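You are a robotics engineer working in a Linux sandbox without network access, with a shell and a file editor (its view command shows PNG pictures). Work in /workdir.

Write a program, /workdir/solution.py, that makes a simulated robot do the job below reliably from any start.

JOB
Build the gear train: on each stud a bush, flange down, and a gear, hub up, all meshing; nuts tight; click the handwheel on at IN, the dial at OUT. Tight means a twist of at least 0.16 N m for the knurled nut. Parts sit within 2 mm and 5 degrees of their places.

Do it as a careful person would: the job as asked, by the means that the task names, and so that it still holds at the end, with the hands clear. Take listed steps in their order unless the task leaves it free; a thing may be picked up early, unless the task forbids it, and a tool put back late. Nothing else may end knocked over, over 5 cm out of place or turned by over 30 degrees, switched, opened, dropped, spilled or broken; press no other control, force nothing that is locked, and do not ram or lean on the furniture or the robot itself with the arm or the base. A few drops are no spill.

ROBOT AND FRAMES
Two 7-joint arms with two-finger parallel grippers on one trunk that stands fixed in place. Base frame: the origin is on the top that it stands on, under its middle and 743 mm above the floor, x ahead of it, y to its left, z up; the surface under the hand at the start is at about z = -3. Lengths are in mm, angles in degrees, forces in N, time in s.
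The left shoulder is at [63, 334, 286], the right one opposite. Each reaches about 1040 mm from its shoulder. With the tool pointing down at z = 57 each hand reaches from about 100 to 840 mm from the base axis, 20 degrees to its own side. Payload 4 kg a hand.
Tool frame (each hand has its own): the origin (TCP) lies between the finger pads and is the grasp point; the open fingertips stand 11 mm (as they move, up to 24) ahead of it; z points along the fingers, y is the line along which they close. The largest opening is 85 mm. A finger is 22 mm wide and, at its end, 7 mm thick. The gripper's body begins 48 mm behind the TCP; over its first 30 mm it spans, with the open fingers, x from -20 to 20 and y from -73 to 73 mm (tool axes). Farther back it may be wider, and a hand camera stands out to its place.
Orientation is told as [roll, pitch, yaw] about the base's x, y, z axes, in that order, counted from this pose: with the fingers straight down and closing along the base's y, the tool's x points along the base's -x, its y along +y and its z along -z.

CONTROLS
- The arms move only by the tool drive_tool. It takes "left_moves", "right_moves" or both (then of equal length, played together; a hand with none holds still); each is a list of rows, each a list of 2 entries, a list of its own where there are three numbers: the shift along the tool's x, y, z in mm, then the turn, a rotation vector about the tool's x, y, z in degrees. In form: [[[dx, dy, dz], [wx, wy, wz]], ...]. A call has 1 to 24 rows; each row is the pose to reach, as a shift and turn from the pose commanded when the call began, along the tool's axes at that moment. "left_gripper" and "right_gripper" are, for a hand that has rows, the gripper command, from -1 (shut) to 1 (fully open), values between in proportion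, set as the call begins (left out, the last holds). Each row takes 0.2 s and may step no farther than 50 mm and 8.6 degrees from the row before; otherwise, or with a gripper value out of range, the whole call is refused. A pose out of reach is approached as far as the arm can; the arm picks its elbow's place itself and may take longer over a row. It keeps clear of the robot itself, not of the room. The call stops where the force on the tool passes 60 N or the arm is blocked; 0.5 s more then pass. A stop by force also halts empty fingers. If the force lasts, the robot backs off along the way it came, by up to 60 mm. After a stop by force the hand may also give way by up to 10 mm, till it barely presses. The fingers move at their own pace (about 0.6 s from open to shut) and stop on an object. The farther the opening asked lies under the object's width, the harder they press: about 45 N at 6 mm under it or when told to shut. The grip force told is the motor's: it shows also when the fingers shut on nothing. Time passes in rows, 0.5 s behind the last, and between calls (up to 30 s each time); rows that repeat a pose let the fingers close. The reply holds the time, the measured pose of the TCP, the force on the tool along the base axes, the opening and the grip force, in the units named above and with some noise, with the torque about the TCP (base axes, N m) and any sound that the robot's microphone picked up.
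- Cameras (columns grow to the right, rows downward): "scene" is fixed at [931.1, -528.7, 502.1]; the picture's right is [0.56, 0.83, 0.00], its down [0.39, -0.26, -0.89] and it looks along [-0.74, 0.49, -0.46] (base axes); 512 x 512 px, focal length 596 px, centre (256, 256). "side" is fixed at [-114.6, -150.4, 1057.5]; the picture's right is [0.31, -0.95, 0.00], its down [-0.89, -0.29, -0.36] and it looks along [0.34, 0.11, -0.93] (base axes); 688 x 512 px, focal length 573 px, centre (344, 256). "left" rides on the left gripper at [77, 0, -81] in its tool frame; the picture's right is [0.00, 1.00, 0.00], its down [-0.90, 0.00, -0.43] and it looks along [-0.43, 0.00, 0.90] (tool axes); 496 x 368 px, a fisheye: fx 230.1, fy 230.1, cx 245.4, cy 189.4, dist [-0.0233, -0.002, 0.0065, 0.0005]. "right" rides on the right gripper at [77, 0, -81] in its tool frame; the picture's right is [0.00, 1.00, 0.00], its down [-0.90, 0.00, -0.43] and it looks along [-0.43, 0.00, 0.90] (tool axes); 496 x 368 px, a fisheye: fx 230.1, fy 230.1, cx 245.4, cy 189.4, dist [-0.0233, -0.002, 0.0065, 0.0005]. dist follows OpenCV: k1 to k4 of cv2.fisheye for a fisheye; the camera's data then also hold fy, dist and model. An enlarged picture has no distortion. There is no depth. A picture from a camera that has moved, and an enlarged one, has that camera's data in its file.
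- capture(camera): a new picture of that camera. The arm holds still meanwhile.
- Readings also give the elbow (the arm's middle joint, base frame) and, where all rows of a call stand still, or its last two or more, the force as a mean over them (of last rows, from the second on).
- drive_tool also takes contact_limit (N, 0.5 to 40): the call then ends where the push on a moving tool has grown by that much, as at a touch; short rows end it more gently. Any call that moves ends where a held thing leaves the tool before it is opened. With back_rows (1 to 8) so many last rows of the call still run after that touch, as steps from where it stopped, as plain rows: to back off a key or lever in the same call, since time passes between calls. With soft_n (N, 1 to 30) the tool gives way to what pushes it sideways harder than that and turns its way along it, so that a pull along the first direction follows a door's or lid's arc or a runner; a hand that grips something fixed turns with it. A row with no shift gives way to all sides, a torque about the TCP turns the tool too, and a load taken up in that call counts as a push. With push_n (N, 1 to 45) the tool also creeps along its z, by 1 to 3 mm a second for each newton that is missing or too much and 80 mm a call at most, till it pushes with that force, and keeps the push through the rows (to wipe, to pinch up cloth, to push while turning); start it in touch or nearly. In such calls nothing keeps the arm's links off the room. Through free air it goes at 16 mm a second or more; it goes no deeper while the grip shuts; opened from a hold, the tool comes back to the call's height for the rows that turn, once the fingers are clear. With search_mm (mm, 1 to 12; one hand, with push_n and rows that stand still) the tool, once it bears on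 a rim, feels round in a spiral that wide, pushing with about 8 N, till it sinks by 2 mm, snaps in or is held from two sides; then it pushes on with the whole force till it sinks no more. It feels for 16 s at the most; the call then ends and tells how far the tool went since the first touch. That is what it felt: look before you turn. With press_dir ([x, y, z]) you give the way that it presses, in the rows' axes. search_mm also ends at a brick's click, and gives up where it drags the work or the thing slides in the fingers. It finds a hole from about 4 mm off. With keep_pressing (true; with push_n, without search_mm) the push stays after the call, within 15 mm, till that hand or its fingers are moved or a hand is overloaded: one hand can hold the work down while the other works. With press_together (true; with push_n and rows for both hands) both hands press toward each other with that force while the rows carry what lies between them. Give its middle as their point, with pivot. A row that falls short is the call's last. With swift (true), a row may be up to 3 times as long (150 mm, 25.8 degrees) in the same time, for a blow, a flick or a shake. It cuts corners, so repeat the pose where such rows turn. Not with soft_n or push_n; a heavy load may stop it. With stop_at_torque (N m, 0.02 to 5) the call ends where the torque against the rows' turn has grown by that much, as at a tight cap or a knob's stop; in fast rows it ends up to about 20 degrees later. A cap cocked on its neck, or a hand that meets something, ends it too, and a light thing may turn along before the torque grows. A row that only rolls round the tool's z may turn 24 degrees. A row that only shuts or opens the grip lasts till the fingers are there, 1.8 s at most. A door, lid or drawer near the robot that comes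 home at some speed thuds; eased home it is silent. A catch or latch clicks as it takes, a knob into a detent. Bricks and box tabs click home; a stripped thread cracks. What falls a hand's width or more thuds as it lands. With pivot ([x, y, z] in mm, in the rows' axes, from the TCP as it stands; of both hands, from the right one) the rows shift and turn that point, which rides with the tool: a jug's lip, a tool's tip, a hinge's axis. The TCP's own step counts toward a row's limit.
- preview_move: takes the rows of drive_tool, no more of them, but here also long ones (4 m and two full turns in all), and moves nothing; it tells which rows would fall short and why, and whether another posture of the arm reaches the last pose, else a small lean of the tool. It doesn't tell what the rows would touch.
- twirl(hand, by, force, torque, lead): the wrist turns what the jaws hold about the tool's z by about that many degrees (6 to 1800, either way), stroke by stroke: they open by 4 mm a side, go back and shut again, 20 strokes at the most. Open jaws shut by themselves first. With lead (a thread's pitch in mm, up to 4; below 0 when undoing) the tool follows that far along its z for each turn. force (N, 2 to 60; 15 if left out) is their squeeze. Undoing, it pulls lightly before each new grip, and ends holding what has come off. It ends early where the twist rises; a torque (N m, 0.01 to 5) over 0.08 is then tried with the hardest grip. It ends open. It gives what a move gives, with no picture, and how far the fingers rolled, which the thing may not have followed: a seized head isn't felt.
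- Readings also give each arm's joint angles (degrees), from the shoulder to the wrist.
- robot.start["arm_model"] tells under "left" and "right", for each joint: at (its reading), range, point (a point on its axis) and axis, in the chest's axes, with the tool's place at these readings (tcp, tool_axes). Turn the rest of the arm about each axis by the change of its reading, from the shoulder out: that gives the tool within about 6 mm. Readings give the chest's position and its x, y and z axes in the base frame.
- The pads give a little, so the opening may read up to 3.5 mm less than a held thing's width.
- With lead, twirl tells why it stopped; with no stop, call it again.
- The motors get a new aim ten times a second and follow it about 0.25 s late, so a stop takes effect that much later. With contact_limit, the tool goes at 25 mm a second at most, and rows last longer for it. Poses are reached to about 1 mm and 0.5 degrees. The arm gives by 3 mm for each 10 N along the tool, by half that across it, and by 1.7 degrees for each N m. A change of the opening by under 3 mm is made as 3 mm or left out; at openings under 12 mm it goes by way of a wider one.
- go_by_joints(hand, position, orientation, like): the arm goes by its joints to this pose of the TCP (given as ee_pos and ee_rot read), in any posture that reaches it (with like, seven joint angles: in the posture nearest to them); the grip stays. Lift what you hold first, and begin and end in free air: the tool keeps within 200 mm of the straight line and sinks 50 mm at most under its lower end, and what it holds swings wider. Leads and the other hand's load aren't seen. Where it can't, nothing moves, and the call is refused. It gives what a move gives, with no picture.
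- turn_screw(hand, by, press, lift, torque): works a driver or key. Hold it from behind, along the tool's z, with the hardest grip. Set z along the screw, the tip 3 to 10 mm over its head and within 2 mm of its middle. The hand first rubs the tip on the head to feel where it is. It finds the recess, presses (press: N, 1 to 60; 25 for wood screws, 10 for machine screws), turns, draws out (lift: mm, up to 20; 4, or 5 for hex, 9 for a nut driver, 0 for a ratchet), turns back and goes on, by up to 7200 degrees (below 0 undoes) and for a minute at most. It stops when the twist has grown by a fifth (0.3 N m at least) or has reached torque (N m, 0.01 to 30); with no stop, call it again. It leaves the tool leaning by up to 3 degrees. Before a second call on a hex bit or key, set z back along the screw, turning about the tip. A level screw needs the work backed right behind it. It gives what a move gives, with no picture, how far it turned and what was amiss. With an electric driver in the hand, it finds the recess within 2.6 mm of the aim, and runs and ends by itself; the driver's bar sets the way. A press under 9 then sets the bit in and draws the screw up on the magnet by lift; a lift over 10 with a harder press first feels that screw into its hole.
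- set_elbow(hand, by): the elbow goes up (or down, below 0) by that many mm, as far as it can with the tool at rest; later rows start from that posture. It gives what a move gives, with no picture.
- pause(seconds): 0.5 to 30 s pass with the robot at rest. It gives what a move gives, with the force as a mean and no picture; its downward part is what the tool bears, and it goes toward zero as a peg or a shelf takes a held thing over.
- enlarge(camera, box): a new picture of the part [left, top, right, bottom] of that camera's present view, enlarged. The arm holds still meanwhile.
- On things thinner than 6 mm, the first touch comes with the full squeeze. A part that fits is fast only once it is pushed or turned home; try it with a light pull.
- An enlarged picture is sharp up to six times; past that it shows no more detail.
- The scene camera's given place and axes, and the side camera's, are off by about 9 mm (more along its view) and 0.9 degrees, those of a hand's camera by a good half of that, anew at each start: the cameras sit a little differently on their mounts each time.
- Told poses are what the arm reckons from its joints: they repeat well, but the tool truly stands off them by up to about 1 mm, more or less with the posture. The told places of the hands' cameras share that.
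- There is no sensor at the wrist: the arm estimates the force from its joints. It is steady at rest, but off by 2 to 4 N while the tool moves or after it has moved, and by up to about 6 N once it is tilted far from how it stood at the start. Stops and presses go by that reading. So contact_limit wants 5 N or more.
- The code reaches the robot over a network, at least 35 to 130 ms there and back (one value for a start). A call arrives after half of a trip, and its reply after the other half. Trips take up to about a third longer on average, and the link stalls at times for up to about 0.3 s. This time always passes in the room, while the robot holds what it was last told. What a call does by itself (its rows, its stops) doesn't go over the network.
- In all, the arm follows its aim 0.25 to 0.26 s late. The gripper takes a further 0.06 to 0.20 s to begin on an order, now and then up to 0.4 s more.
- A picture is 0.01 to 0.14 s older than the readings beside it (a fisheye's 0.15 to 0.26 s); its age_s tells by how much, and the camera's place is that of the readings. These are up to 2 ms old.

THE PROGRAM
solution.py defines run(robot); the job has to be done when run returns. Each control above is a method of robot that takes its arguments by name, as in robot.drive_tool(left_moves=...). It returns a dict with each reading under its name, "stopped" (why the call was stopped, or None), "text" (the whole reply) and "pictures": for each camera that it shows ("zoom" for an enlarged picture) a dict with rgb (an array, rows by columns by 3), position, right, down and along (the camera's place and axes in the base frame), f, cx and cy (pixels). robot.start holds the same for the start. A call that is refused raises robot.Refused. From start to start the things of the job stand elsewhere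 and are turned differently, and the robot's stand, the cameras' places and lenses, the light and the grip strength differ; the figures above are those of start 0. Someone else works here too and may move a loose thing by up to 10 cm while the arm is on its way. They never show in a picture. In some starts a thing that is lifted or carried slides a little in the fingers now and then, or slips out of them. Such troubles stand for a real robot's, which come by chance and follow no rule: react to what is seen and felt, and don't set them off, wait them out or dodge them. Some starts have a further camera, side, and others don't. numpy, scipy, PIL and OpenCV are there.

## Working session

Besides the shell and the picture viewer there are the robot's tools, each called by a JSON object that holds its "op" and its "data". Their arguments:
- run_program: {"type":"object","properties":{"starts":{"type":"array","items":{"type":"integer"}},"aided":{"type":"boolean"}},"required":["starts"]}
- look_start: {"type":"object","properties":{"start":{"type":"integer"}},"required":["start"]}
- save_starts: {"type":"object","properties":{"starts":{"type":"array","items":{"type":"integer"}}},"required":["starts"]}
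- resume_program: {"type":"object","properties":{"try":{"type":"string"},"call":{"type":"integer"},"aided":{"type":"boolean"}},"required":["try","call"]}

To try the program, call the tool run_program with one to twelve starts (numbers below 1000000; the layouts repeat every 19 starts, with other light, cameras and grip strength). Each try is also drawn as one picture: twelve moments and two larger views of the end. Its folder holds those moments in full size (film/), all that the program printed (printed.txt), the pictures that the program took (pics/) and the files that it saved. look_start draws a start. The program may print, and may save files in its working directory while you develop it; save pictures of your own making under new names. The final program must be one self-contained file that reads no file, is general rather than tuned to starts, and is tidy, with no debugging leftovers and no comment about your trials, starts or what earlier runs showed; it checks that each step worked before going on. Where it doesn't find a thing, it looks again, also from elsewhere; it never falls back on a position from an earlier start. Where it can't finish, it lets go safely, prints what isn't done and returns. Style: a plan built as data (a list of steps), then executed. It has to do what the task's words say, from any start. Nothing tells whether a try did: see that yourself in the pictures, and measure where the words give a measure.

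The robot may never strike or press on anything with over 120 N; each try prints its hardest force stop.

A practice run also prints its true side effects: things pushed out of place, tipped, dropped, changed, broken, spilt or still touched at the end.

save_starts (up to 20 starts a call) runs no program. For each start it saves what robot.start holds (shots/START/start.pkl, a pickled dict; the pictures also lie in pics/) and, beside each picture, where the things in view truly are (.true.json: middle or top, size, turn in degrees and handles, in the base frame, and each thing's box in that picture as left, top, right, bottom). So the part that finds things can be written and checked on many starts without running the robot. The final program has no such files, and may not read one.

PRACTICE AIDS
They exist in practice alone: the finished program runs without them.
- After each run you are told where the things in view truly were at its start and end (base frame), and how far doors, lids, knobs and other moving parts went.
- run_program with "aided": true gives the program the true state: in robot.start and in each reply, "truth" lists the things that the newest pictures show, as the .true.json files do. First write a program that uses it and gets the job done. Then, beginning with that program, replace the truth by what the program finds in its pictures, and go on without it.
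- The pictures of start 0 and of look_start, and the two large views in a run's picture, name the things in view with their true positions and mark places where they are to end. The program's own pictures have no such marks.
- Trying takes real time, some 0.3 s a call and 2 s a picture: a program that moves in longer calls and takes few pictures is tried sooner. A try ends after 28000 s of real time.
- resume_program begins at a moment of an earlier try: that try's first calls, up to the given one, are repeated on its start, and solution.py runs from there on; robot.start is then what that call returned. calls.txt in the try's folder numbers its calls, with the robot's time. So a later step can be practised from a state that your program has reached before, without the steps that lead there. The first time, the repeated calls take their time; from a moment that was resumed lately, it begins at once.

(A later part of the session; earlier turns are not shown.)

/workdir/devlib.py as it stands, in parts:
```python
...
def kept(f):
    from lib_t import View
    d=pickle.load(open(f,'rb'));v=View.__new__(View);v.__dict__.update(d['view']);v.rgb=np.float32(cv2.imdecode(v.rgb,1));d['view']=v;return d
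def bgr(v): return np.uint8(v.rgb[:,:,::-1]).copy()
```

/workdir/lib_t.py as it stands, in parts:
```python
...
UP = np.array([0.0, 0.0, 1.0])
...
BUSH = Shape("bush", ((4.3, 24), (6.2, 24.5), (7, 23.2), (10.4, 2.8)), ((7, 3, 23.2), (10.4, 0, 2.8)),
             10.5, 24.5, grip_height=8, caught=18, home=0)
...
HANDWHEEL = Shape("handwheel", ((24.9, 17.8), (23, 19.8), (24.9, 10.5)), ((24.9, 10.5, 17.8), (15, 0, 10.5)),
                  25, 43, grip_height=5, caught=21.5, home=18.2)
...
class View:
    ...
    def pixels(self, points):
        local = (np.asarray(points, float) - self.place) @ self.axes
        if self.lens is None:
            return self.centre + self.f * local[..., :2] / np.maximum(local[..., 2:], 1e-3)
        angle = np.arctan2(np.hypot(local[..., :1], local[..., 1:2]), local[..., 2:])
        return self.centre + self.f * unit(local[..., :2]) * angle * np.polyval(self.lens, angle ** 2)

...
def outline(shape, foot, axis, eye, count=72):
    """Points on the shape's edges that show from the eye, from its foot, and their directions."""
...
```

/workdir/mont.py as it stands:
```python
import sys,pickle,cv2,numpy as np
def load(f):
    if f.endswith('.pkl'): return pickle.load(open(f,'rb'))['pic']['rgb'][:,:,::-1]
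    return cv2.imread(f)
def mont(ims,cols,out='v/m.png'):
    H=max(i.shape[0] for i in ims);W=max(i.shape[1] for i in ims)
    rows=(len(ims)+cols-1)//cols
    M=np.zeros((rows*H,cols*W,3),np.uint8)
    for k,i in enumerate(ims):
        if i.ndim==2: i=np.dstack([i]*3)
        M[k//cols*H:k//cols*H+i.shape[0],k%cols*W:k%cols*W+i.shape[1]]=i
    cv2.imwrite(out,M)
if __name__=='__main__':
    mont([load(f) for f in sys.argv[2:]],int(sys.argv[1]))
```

```bash
cd /workdir && cat t_show.py; python - <<'E'
from devlib import *
import glob
for f in sorted(glob.glob('runs/016_start16/cand_0[89]*.pkl')+glob.glob('runs/016_start16/cand_1*.pkl')):
    d=pickle.load(open(f,'rb'))
    t=[(t['centre'],t['tilt']) for t in d['truth'] if t['name']=='dial']
    if t: print(f,t)
E
awk '/===== dial/{p=1} p' runs/016_start16/log.txt | sed -E "s/ +/ /g" | cut -c1-160 | grep -A1 take | head -20; python t_show.py 'runs/016_start16/cand_0847.pkl' 400 3
```

```text
from devlib import *
import glob,sys
size=int(sys.argv[2]) if len(sys.argv)>2 else 250
fs=sorted(glob.glob(sys.argv[1]))
if len(sys.argv)>4: fs=eval('fs['+sys.argv[4]+']')
ims=[]
for f in fs:
    im=bgr(kept(f)['view']);im=cv2.resize(im,(size,size*im.shape[0]//im.shape[1]),interpolation=cv2.INTER_AREA)
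    cv2.putText(im,f.split('_')[-1][:-4],(3,14),0,.5,(0,255,255),1);ims.append(im)
mont(ims,int(sys.argv[3]) if len(sys.argv)>3 else 6)
runs/016_start16/cand_0804.pkl [([220.0, 101.0, 3.0], 0)]
runs/016_start16/cand_0836.pkl [([220.0, 101.0, 3.0], 0)]
runs/016_start16/cand_0847.pkl [([141.0, 156.0, 3.0], 180)]
runs/016_start16/cand_0848.pkl [([141.0, 156.0, 3.0], 180)]
runs/016_start16/cand_0849.pkl [([141.0, 156.0, 3.0], 180)]
runs/016_start16/cand_0850.pkl [([141.0, 156.0, 3.0], 180)]
runs/016_start16/cand_0851.pkl [([141.0, 156.0, 3.0], 180)]
runs/016_start16/cand_0852.pkl [([141.0, 156.0, 3.0], 180)]
runs/016_start16/cand_0853.pkl [([141.0, 156.0, 3.0], 180)]
runs/016_start16/cand_0854.pkl [([141.0, 156.0, 3.0], 180)]
runs/016_start16/cand_0862.pkl [([141.0, 156.0, 3.0], 180)]
runs/016_start16/cand_0863.pkl [([141.0, 156.0, 3.0], 180)]
runs/016_start16/cand_0864.pkl [([141.0, 156.0, 3.0], 180)]
runs/016_start16/cand_0865.pkl [([141.0, 156.0, 3.0], 180)]
runs/016_start16/cand_0866.pkl [([141.0, 156.0, 3.0], 180)]
runs/016_start16/cand_0867.pkl [([141.0, 156.0, 3.0], 180)]
runs/016_start16/cand_0871.pkl [([141.0, 156.0, 3.0], 180)]
runs/016_start16/cand_0872.pkl [([141.0, 156.0, 3.0], 180)]
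runs/016_start16/cand_0873.pkl [([141.0, 156.0, 3.0], 180)]
runs/016_start16/cand_0874.pkl [([141.0, 156.0, 3.0], 180)]
runs/016_start16/cand_0875.pkl [([141.0, 156.0, 3.0], 180)]
runs/016_start16/cand_0876.pkl [([141.0, 156.0, 3.0], 180)]
runs/016_start16/cand_0877.pkl [([141.0, 156.0, 3.0], 180)]
runs/016_start16/cand_0886.pkl [([141.0, 156.0, 3.0], 180)]
runs/016_start16/cand_0892.pkl [([141.0, 156.0, 3.0], 180)]
runs/016_start16/cand_0893.pkl [([141.0, 156.0, 3.0], 180)]
runs/016_start16/cand_0894.pkl [([141.0, 156.0, 3.0], 180)]
runs/016_start16/cand_0895.pkl [([141.0, 156.0, 3.0], 180)]
runs/016_start16/cand_0896.pkl [([141.0, 156.0, 3.0], 180)]
runs/016_start16/cand_0901.pkl [([141.0, 156.0, 3.0], 180)]
runs/016_start16/cand_0902.pkl [([141.0, 156.0, 3.0], 180)]
runs/016_start16/cand_0903.pkl [([141.0, 156.0, 3.0], 180)]
runs/016_start16/cand_0904.pkl [([141.0, 156.0, 3.0], 180)]
runs/016_start16/cand_0905.pkl [([141.0, 156.0, 3.0], 180)]
runs/016_start16/cand_0912.pkl [([141.0, 156.0, 3.0], 180)]
runs/016_start16/cand_0913.pkl [([141.0, 156.0, 3.0], 180)]
runs/016_start16/cand_0914.pkl [([141.0, 156.0, 3.0], 180)]
runs/016_start16/cand_0915.pkl [([141.0, 156.0, 3.0], 180)]
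runs/016_start16/cand_0916.pkl [([141.0, 156.0, 3.0], 180)]
runs/016_start16/cand_0917.pkl [([141.0, 156.0, 3.0], 180)]
runs/016_start16/cand_0918.pkl [([141.0, 156.0, 3.0], 180)]
runs/016_start16/cand_0926.pkl [([141.0, 156.0, 3.0], 180)]
runs/016_start16/cand_0931.pkl [([141.0, 156.0, 3.0], 180)]
runs/016_start16/cand_0932.pkl [([141.0, 156.0, 3.0], 180)]
runs/016_start16/cand_0933.pkl [([141.0, 156.0, 3.0], 180)]
runs/016_start16/cand_0934.pkl [([141.0, 156.0, 3.0], 180)]
runs/016_start16/cand_0935.pkl [([141.0, 156.0, 3.0], 180)]
runs/016_start16/cand_0936.pkl [([141.0, 156.0, 3.0], 180)]
runs/016_start16/cand_0937.pkl [([141.0, 156.0, 3.0], 180)]
runs/016_start16/cand_0941.pkl [([141.0, 156.0, 3.0], 180)]
runs/016_start16/cand_0942.pkl [([141.0, 156.0, 3.0], 180)]
runs/016_start16/cand_0943.pkl [([141.0, 156.0, 3.0], 180)]
runs/016_start16/cand_0944.pkl [([141.0, 156.0, 3.0], 180)]
runs/016_start16/cand_0954.pkl [([141.0, 156.0, 3.0], 180)]
runs/016_start16/cand_0955.pkl [([141.0, 156.0, 3.0], 180)]
runs/016_start16/cand_0956.pkl [([141.0, 156.0, 3.0], 180)]
runs/016_start16/cand_0957.pkl [([141.0, 156.0, 3.0], 180)]
runs/016_start16/cand_0958.pkl [([141.0, 156.0, 3.0], 180)]
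runs/016_start16/cand_0959.pkl [([141.0, 156.0, 3.0], 180)]
runs/016_start16/cand_0960.pkl [([141.0, 156.0, 3.0], 180)]
runs/016_start16/cand_0961.pkl [([141.0, 156.0, 3.0], 180)]
runs/016_start16/cand_0962.pkl [([141.0, 156.0, 3.0], 180)]
runs/016_start16/cand_0963.pkl [([141.0, 156.0, 3.0], 180)]
runs/016_start16/cand_0964.pkl [([141.0, 156.0, 3.0], 180)]
runs/016_start16/cand_0965.pkl [([141.0, 156.0, 3.0], 180)]
runs/016_start16/cand_0966.pkl [([141.0, 156.0, 3.0], 180)]
runs/016_start16/cand_0970.pkl [([141.0, 156.0, 3.0], 180)]
runs/016_start16/cand_0971.pkl [([141.0, 156.0, 3.0], 180)]
runs/016_start16/cand_0972.pkl [([141.0, 156.0, 3.0], 180)]
runs/016_start16/cand_0973.pkl [([141.0, 156.0, 3.0], 180)]
runs/016_start16/cand_0974.pkl [([141.0, 156.0, 3.0], 180)]
runs/016_start16/cand_0975.pkl [([141.0, 156.0, 3.0], 180)]
runs/016_start16/cand_0976.pkl [([141.0, 156.0, 3.0], 180)]
runs/016_start16/cand_0977.pkl [([141.0, 156.0, 3.0], 180)]
runs/016_start16/cand_0981.pkl [([141.0, 156.0, 3.0], 180)]
runs/016_start16/cand_0982.pkl [([141.0, 156.0, 3.0], 180)]
runs/016_start16/cand_0983.pkl [([141.0, 156.0, 3.0], 180)]
runs/016_start16/cand_0984.pkl [([141.0, 156.0, 3.0], 180)]
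runs/016_start16/cand_0985.pkl [([141.0, 156.0, 3.0], 180)]
runs/016_start16/cand_0986.pkl [([141.0, 156.0, 3.0], 180)]
runs/016_start16/cand_0987.pkl [([141.0, 156.0, 3.0], 180)]
runs/016_start16/cand_0988.pkl [([141.0, 156.0, 3.0], 180)]
runs/016_start16/cand_0989.pkl [([141.0, 156.0, 3.0], 180)]
runs/016_start16/cand_0990.pkl [([141.0, 156.0, 3.0], 180)]
runs/016_start16/cand_0991.pkl [([141.0, 156.0, 3.0], 180)]
runs/016_start16/cand_0992.pkl [([141.0, 156.0, 3.0], 180)]
runs/016_start16/cand_0993.pkl [([141.0, 156.0, 3.0], 180)]
runs/016_start16/cand_0994.pkl [([141.0, 156.0, 3.0], 180)]
runs/016_start16/cand_0995.pkl [([141.0, 156.0, 3.0], 180)]
runs/016_start16/cand_1004.pkl [([141.0, 156.0, 3.0], 180)]
runs/016_start16/cand_1010.pkl [([141.0, 156.0, 3.0], 180)]
runs/016_start16/cand_1011.pkl [([141.0, 156.0, 3.0], 180)]
runs/016_start16/cand_1012.pkl [([141.0, 156.0, 3.0], 180)]
runs/016_start16/cand_1013.pkl [([141.0, 156.0, 3.0], 180)]
runs/016_start16/cand_1014.pkl [([141.0, 156.0, 3.0], 180)]
runs/016_start16/cand_1015.pkl [([141.0, 156.0, 3.0], 180)]
runs/016_start16/cand_1019.pkl [([141.0, 156.0, 3.0], 180)]
runs/016_start16/cand_1020.pkl [([141.0, 156.0, 3.0], 180)]
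runs/016_start16/cand_1021.pkl [([141.0, 156.0, 3.0], 180)]
runs/016_start16/cand_1022.pkl [([141.0, 156.0, 3.0], 180)]
runs/016_start16/cand_1023.pkl [([141.0, 156.0, 3.0], 180)]
runs/016_start16/cand_1032.pkl [([141.0, 156.0, 3.0], 180)]
runs/016_start16/cand_1033.pkl [([141.0, 156.0, 3.0], 180)]
runs/016_start16/cand_1034.pkl [([141.0, 156.0, 3.0], 180)]
runs/016_start16/cand_1035.pkl [([141.0, 156.0, 3.0], 180)]
runs/016_start16/cand_1036.pkl [([141.0, 156.0, 3.0], 180)]
runs/016_start16/cand_1037.pkl [([141.0, 156.0, 3.0], 180)]
runs/016_start16/cand_1038.pkl [([141.0, 156.0, 3.0], 180)]
runs/016_start16/cand_1039.pkl [([141.0, 156.0, 3.0], 180)]
runs/016_start16/cand_1040.pkl [([141.0, 156.0, 3.0], 180)]
runs/016_start16/cand_1041.pkl [([141.0, 156.0, 3.0], 180)]
runs/016_start16/cand_1042.pkl [([141.0, 156.0, 3.0], 180)]
runs/016_start16/cand_1043.pkl [([141.0, 156.0, 3.0], 180)]
runs/016_start16/cand_1044.pkl [([141.0, 156.0, 3.0], 180)]
runs/016_start16/cand_1045.pkl [([141.0, 156.0, 3.0], 180)]
runs/016_start16/cand_1046.pkl [([141.0, 156.0, 3.0], 180)]
runs/016_start16/cand_1047.pkl [([141.0, 156.0, 3.0], 180)]
runs/016_start16/cand_1048.pkl [([141.0, 156.0, 3.0], 180)]
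runs/016_start16/cand_1059.pkl [([141.0, 156.0, 3.0], 180)]
runs/016_start16/cand_1064.pkl [([141.0, 156.0, 3.0], 180)]
runs/016_start16/cand_1065.pkl [([141.0, 156.0, 3.0], 180)]
runs/016_start16/cand_1066.pkl [([141.0, 156.0, 3.0], 180)]
runs/016_start16/cand_1067.pkl [([141.0, 156.0, 3.0], 180)]
runs/016_start16/cand_1068.pkl [([141.0, 156.0, 3.0], 180)]
runs/016_start16/cand_1069.pkl [([141.0, 156.0, 3.0], 180)]
runs/016_start16/cand_1070.pkl [([141.0, 156.0, 3.0], 180)]
runs/016_start16/cand_1071.pkl [([141.0, 156.0, 3.0], 180)]
runs/016_start16/cand_1072.pkl [([141.0, 156.0, 3.0], 180)]
runs/016_start16/cand_1077.pkl [([141.0, 156.0, 3.0], 180)]
runs/016_start16/cand_1078.pkl [([141.0, 156.0, 3.0], 180)]
runs/016_start16/cand_1085.pkl [([141.0, 156.0, 3.0], 180)]
runs/016_start16/cand_1086.pkl [([141.0, 156.0, 3.0], 180)]
runs/016_start16/cand_1087.pkl [([141.0, 156.0, 3.0], 180)]
runs/016_start16/cand_1088.pkl [([141.0, 156.0, 3.0], 180)]
runs/016_start16/cand_1096.pkl [([141.0, 156.0, 3.0], 180)]
[833 1592s] take dial right [220.44 101.68 -7.07] lean 0.0 54.72
[836 1594s] recognise dial [220.47 101.67 -7.08] [0.28 0.28 0.25 0.38 0.84] 0.72
--
[883 1655s] take dial right [140.21 153.98 -7.07] lean 0.0 44.28
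[886 1658s] recognise small gear [143.29 154.62 -7.07] [0.39 0.65 0.49 0.28 0.5 ] 0.54
--
[923 1717s] take dial right [140.61 157.97 -7.07] lean 0.0 54.5
[926 1719s] recognise smallest gear [142.02 160.14 -7.07] [0.4 0.76 0.48 0.31 0.57] 0.44
--
[1001 1812s] take dial right [141.83 156.39 -7.07] lean 0.0 58.21
[1004 1814s] recognise smallest gear [144.02 155.82 -7.07] [0.4 0.69 0.5 0.3 0.49] 0.52
--
[1056 1900s] take dial right [141.28 156.45 -7.07] lean 0.0 64.62
[1059 1902s] recognise smallest gear [138.19 155.79 -7.07] [0.26 0.64 0.42 0.23 0.56] 0.47
--
[1093 1955s] take dial right [141.35 155.8 -7.07] lean 0.0 67.67
[1096 1958s] recognise smallest gear [138.4 157.68 -7.07] [0.3 0.63 0.39 0.26 0.59] 0.5
```

View /workdir/runs/016_start16/film.png

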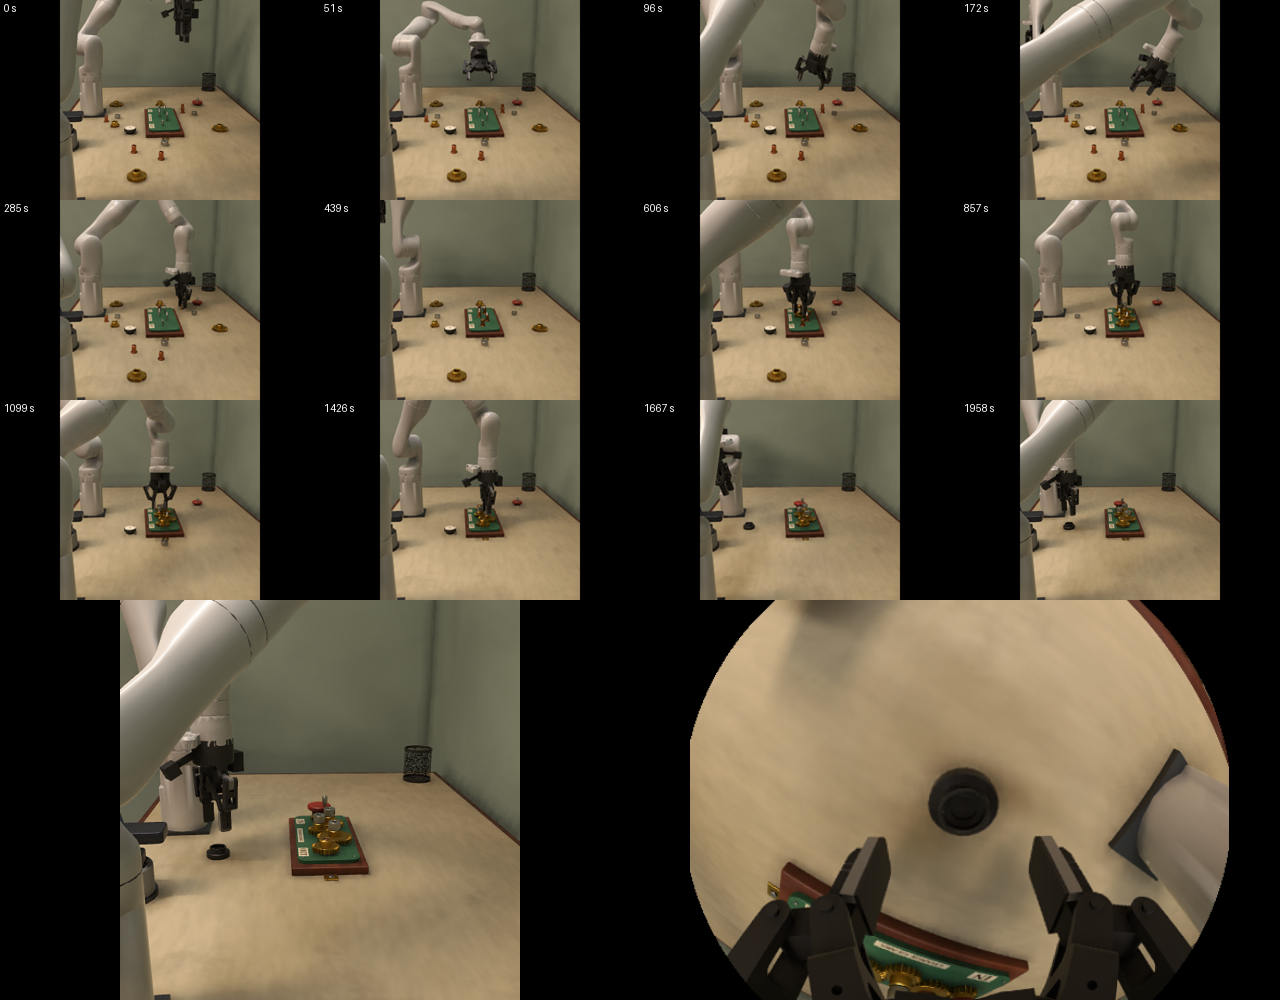

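```bash
cd /workdir && L() { sed -E "s/ +/ /g" | grep -v "drive_tool {'stops so far" | cut -c1-${1:-210}; }; grep calibrated runs/016_start9/log.txt | L 330; awk '/===== bush on stud 1/{p=1} /===== bush on stud 2/{p=0} p' runs/016_start9/log.txt | L;  awk '/===== gear in mesh on stud 1/{p=1} /===== gear in mesh on stud 2/{p=0} p' runs/016_start9/log.txt | grep -E "on stud s|wrung" | L 150 | head -8; grep -m1 -B3 -A2 "71 N" runs/016_start9/log.txt | L 300; grep -B2 "sit right" runs/016_start[25]/log.txt | L; grep -A1 "recognise handwheel" runs/016_start9/log.txt | grep -B1 TROUBLE | grep recog | L
```

```text
[53 58s] calibrated [0.86 5.75 5.77] left [ 0.61 -1.64 -1.4 0.09 -0.49 1. ] [ 248.03 -65.24 19.4 288.68 -82.66 19.4 298.48 -129.97 19.4 348.13 -146.38 19.4 367.05 -199.37 19.4 ] [44.22 48.31 52.29 56.26] 30 30 0.31 0.93
[102 120s] calibrated [0.87 5.96 5.97] right [ 3.06 -0.9 -7.2 -0.15 -0.25 0.3 ] [ 246.58 -67.2 20.2 287.46 -83.46 20.2 298.43 -130.04 20.2 348.11 -144.99 20.2 368.34 -197.26 20.2 ] [44. 47.85 51.88 56.04] 28 27 0.35 0.83
[147 165s] ===== bush on stud 1
[149 174s] take bush left [ 316.25 -263.33 -3.8 ] lean 0.0 97.28
[152 176s] recognise bush [ 315.39 -263.57 -3.8 ] [0.89 0.26 0.39 0.17 0.19] 0.61
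[157 183s] gripped 13.6 [-0.23 0.08 32.1 ] [-0.38 -0.44 32.11] 0.7 true [('gear bush', ([-0.82, 0.11, 32.3 ]), 0, 96.0)]
[164 191s] held 13.6 slid [ 0. -0.2 -0.25] 0.64 true [('gear bush', ([-1.01, 0.78, 32.39]), 0, 111.0)]
[166 197s] lower -2 [-1.2 -1.44 0.75] [-2.04 -3.79 -5.29]
[172 202s] on stud bush [-0.68 0.41 3. ] 0.93 [('gear bush', [247.0, -66.0, 32.0], 0)]
[173 203s] TROUBLE bush on stud 1 the bush is not home yet
[173 203s] ===== bush on stud 1
[175 205s] take bush left [247.35 -64.83 22.4 ] lean 0.0 57.21
[178 208s] on stud bush [-0.97 0.26 2.25] 0.96 [('gear bush', [247.0, -66.0, 32.0], 0)]
[189 219s] press -0.0:1 -0.0:9 -0.0:19 -0.4:24 -1.7:24 -3.7:23 -5.9:24 -6.3:26 -6.4:29 -4.15 [('gear bush', ([ 0.24, 0.41, 26.9 ]), 0, 110.0)]
[195 224s] on stud bush [-0.97 0.26 2.25] 0.94 [('gear bush', [247.0, -66.0, 32.0], 0)]
[363 483s] wrung -0.55 -0.85 [('rain gear', ([ 0.2 , -0.28, 32.2 ]), 0, 149.0), ('gear bush', ([ 0.21, -0.29, 35.2 ]), 0, 108.0)]
[369 488s] on stud smallest gear [ 0.2 -0.77 6.8 ] 0.6 [('rain gear', [247.0, -66.0, 33.0], 0), ('gear bush', [247.0, -66.0, 32.0], 0)]
[375 493s] on stud smallest gear [ 0.1 -0.39 6.8 ] 0.67 [('rain gear', [247.0, -66.0, 33.0], 0), ('gear bush', [247.0, -66.0, 32.0], 0)]
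[388 507s] wrung 2.5 2.5 [('rain gear', ([-1.96, 0.09, 32.4 ]), 0, 149.0), ('gear bush', ([-1.95, 0.07, 35.4 ]), 0, 108.0)]
[394 512s] on stud smallest gear [ 0.2 -0.77 7.05] 0.6 [('rain gear', [247.0, -66.0, 33.0], 0), ('gear bush', [246.0, -66.0, 32.0], 0)]
[401 519s] on stud smallest gear [-0.32 -1.16 6.3 ] 0.72 [('rain gear', [247.0, -66.0, 33.0], 0), ('gear bush', [246.0, -66.0, 32.0], 0)]
[415 534s] wrung 2.5 2.5 [('rain gear', ([-2.01, -0.09, 32.29]), 0, 149.0), ('gear bush', ([-2.02, -0.09, 35.29]), 0, 108.0)]
[421 539s] on stud smallest gear [-0.33 -1.15 6.3 ] 0.65 [('rain gear', [247.0, -66.0, 33.0], 0), ('gear bush', [247.0, -66.0, 32.0], 0)]
[575 718s] drive_tool {'stopped': "stopped in row 21 (left hand): TOUCH"}
[575 718s] lower 0.8 [-1.44 -0.2 16.5 ] [ 1.26 -0.45 -0.8 ]
[583 725s] press 0.0:2 0.0:6 -0.1:14 -2.5:18 -2.5:26 -2.6:33 -2.6:40 -2.7:46 -2.7:51 13.8 [('gear bush', ([ 1.75, 0.36, 47.19]), 0, 33.0), ('rain gear', ([ 0.72, 0.2 , 35.2 ]), 5, -160.0)]
[584 726s] drive_tool {'stopped': 'stopped in row 1 (left hand): the force on the tool passed its limit at 71 N (the readings are from after the stop) (M)', 'stops so far': '1, the hardest at 71 N'}
runs/016_start2/log.txt-[206 256s] recognise bush [123.2 -71.38 -6.01] [0.75 0.32 0.42 0.08 0.1 ] 0.71
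runs/016_start2/log.txt-[211 263s] gripped 0.0 [ 0.05 0.22 31.81] [-2.99 3.84 31.92] 0.12 true []
runs/016_start2/log.txt:[212 264s] TROUBLE bush on stud 2 the bush does not sit right in the fingers
--
runs/016_start5/log.txt-[137 140s] recognise bush [16.43 91.03 -6.09] [0.91 0.27 0.42 0.13 0.18] 0.69
runs/016_start5/log.txt-[142 146s] gripped 0.0 [ 0.01 -0.34 32.09] [-3.31 4.26 32.21] 0.11 true []
runs/016_start5/log.txt:[143 147s] TROUBLE bush on stud 1 the bush does not sit right in the fingers
[882 1571s] recognise handwheel [ 1.96 211.8 -3.8 ] [0.13 0.17 0.12 0.53 0.28] 0.37
[955 1650s] recognise handwheel [ 2.08 211.76 -3.8 ] [0.15 0.16 0.12 0.53 0.29] 0.35
[1029 1736s] recognise handwheel [ 1.76 212.38 -3.81] [0.14 0.17 0.14 0.51 0.3 ] 0.25
[1098 1825s] recognise handwheel [ 2.02 211.71 -3.8 ] [0.14 0.15 0.13 0.53 0.3 ] 0.32
[1167 1885s] recognise handwheel [ 1.14 212.6 -3.8 ] [0.13 0.17 0.18 0.56 0.28] 0.34
[1215 1926s] recognise handwheel [ 2.27 212.32 -3.81] [0.13 0.19 0.13 0.56 0.26] 0.38
[1279 1993s] recognise handwheel [ 1.78 211.56 -3.81] [0.18 0.14 0.12 0.55 0.28] 0.38
[1345 2060s] recognise handwheel [ 1.9 212.18 -3.81] [0.14 0.19 0.13 0.56 0.27] 0.35
```

```bash
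cd /workdir && python - <<'E'
from devlib import *
from lib_t import *
import glob
ims=[]
fs=['runs/016_start12/cand_0647.pkl','runs/016_start17/cand_0761.pkl','runs/016_start16/cand_0886.pkl',sorted(glob.glob('runs/016_start2/grip_*'))[1],sorted(glob.glob('runs/016_start5/grip_*'))[0],sorted(glob.glob('runs/016_start9/done_*'))[0]]
for f,sh in zip(fs,[HANDWHEEL,HANDWHEEL,None,BUSH,BUSH,BUSH]):
    d=kept(f);v=d['view'];im=bgr(v);s=440/im.shape[1];im=cv2.resize(im,None,fx=s,fy=s,interpolation=cv2.INTER_AREA)
    if not sh: im=np.uint8(255*(im/255.)**.5)
    else:
        for u in v.pixels(d['foot']+outline(sh,d['foot'],UP,v.place)[0]): cv2.circle(im,tuple(int(x) for x in u*s),1,(0,255,0),-1)
    ims.append(im)
mont(ims,3)
E
```

```text
(no output)
```

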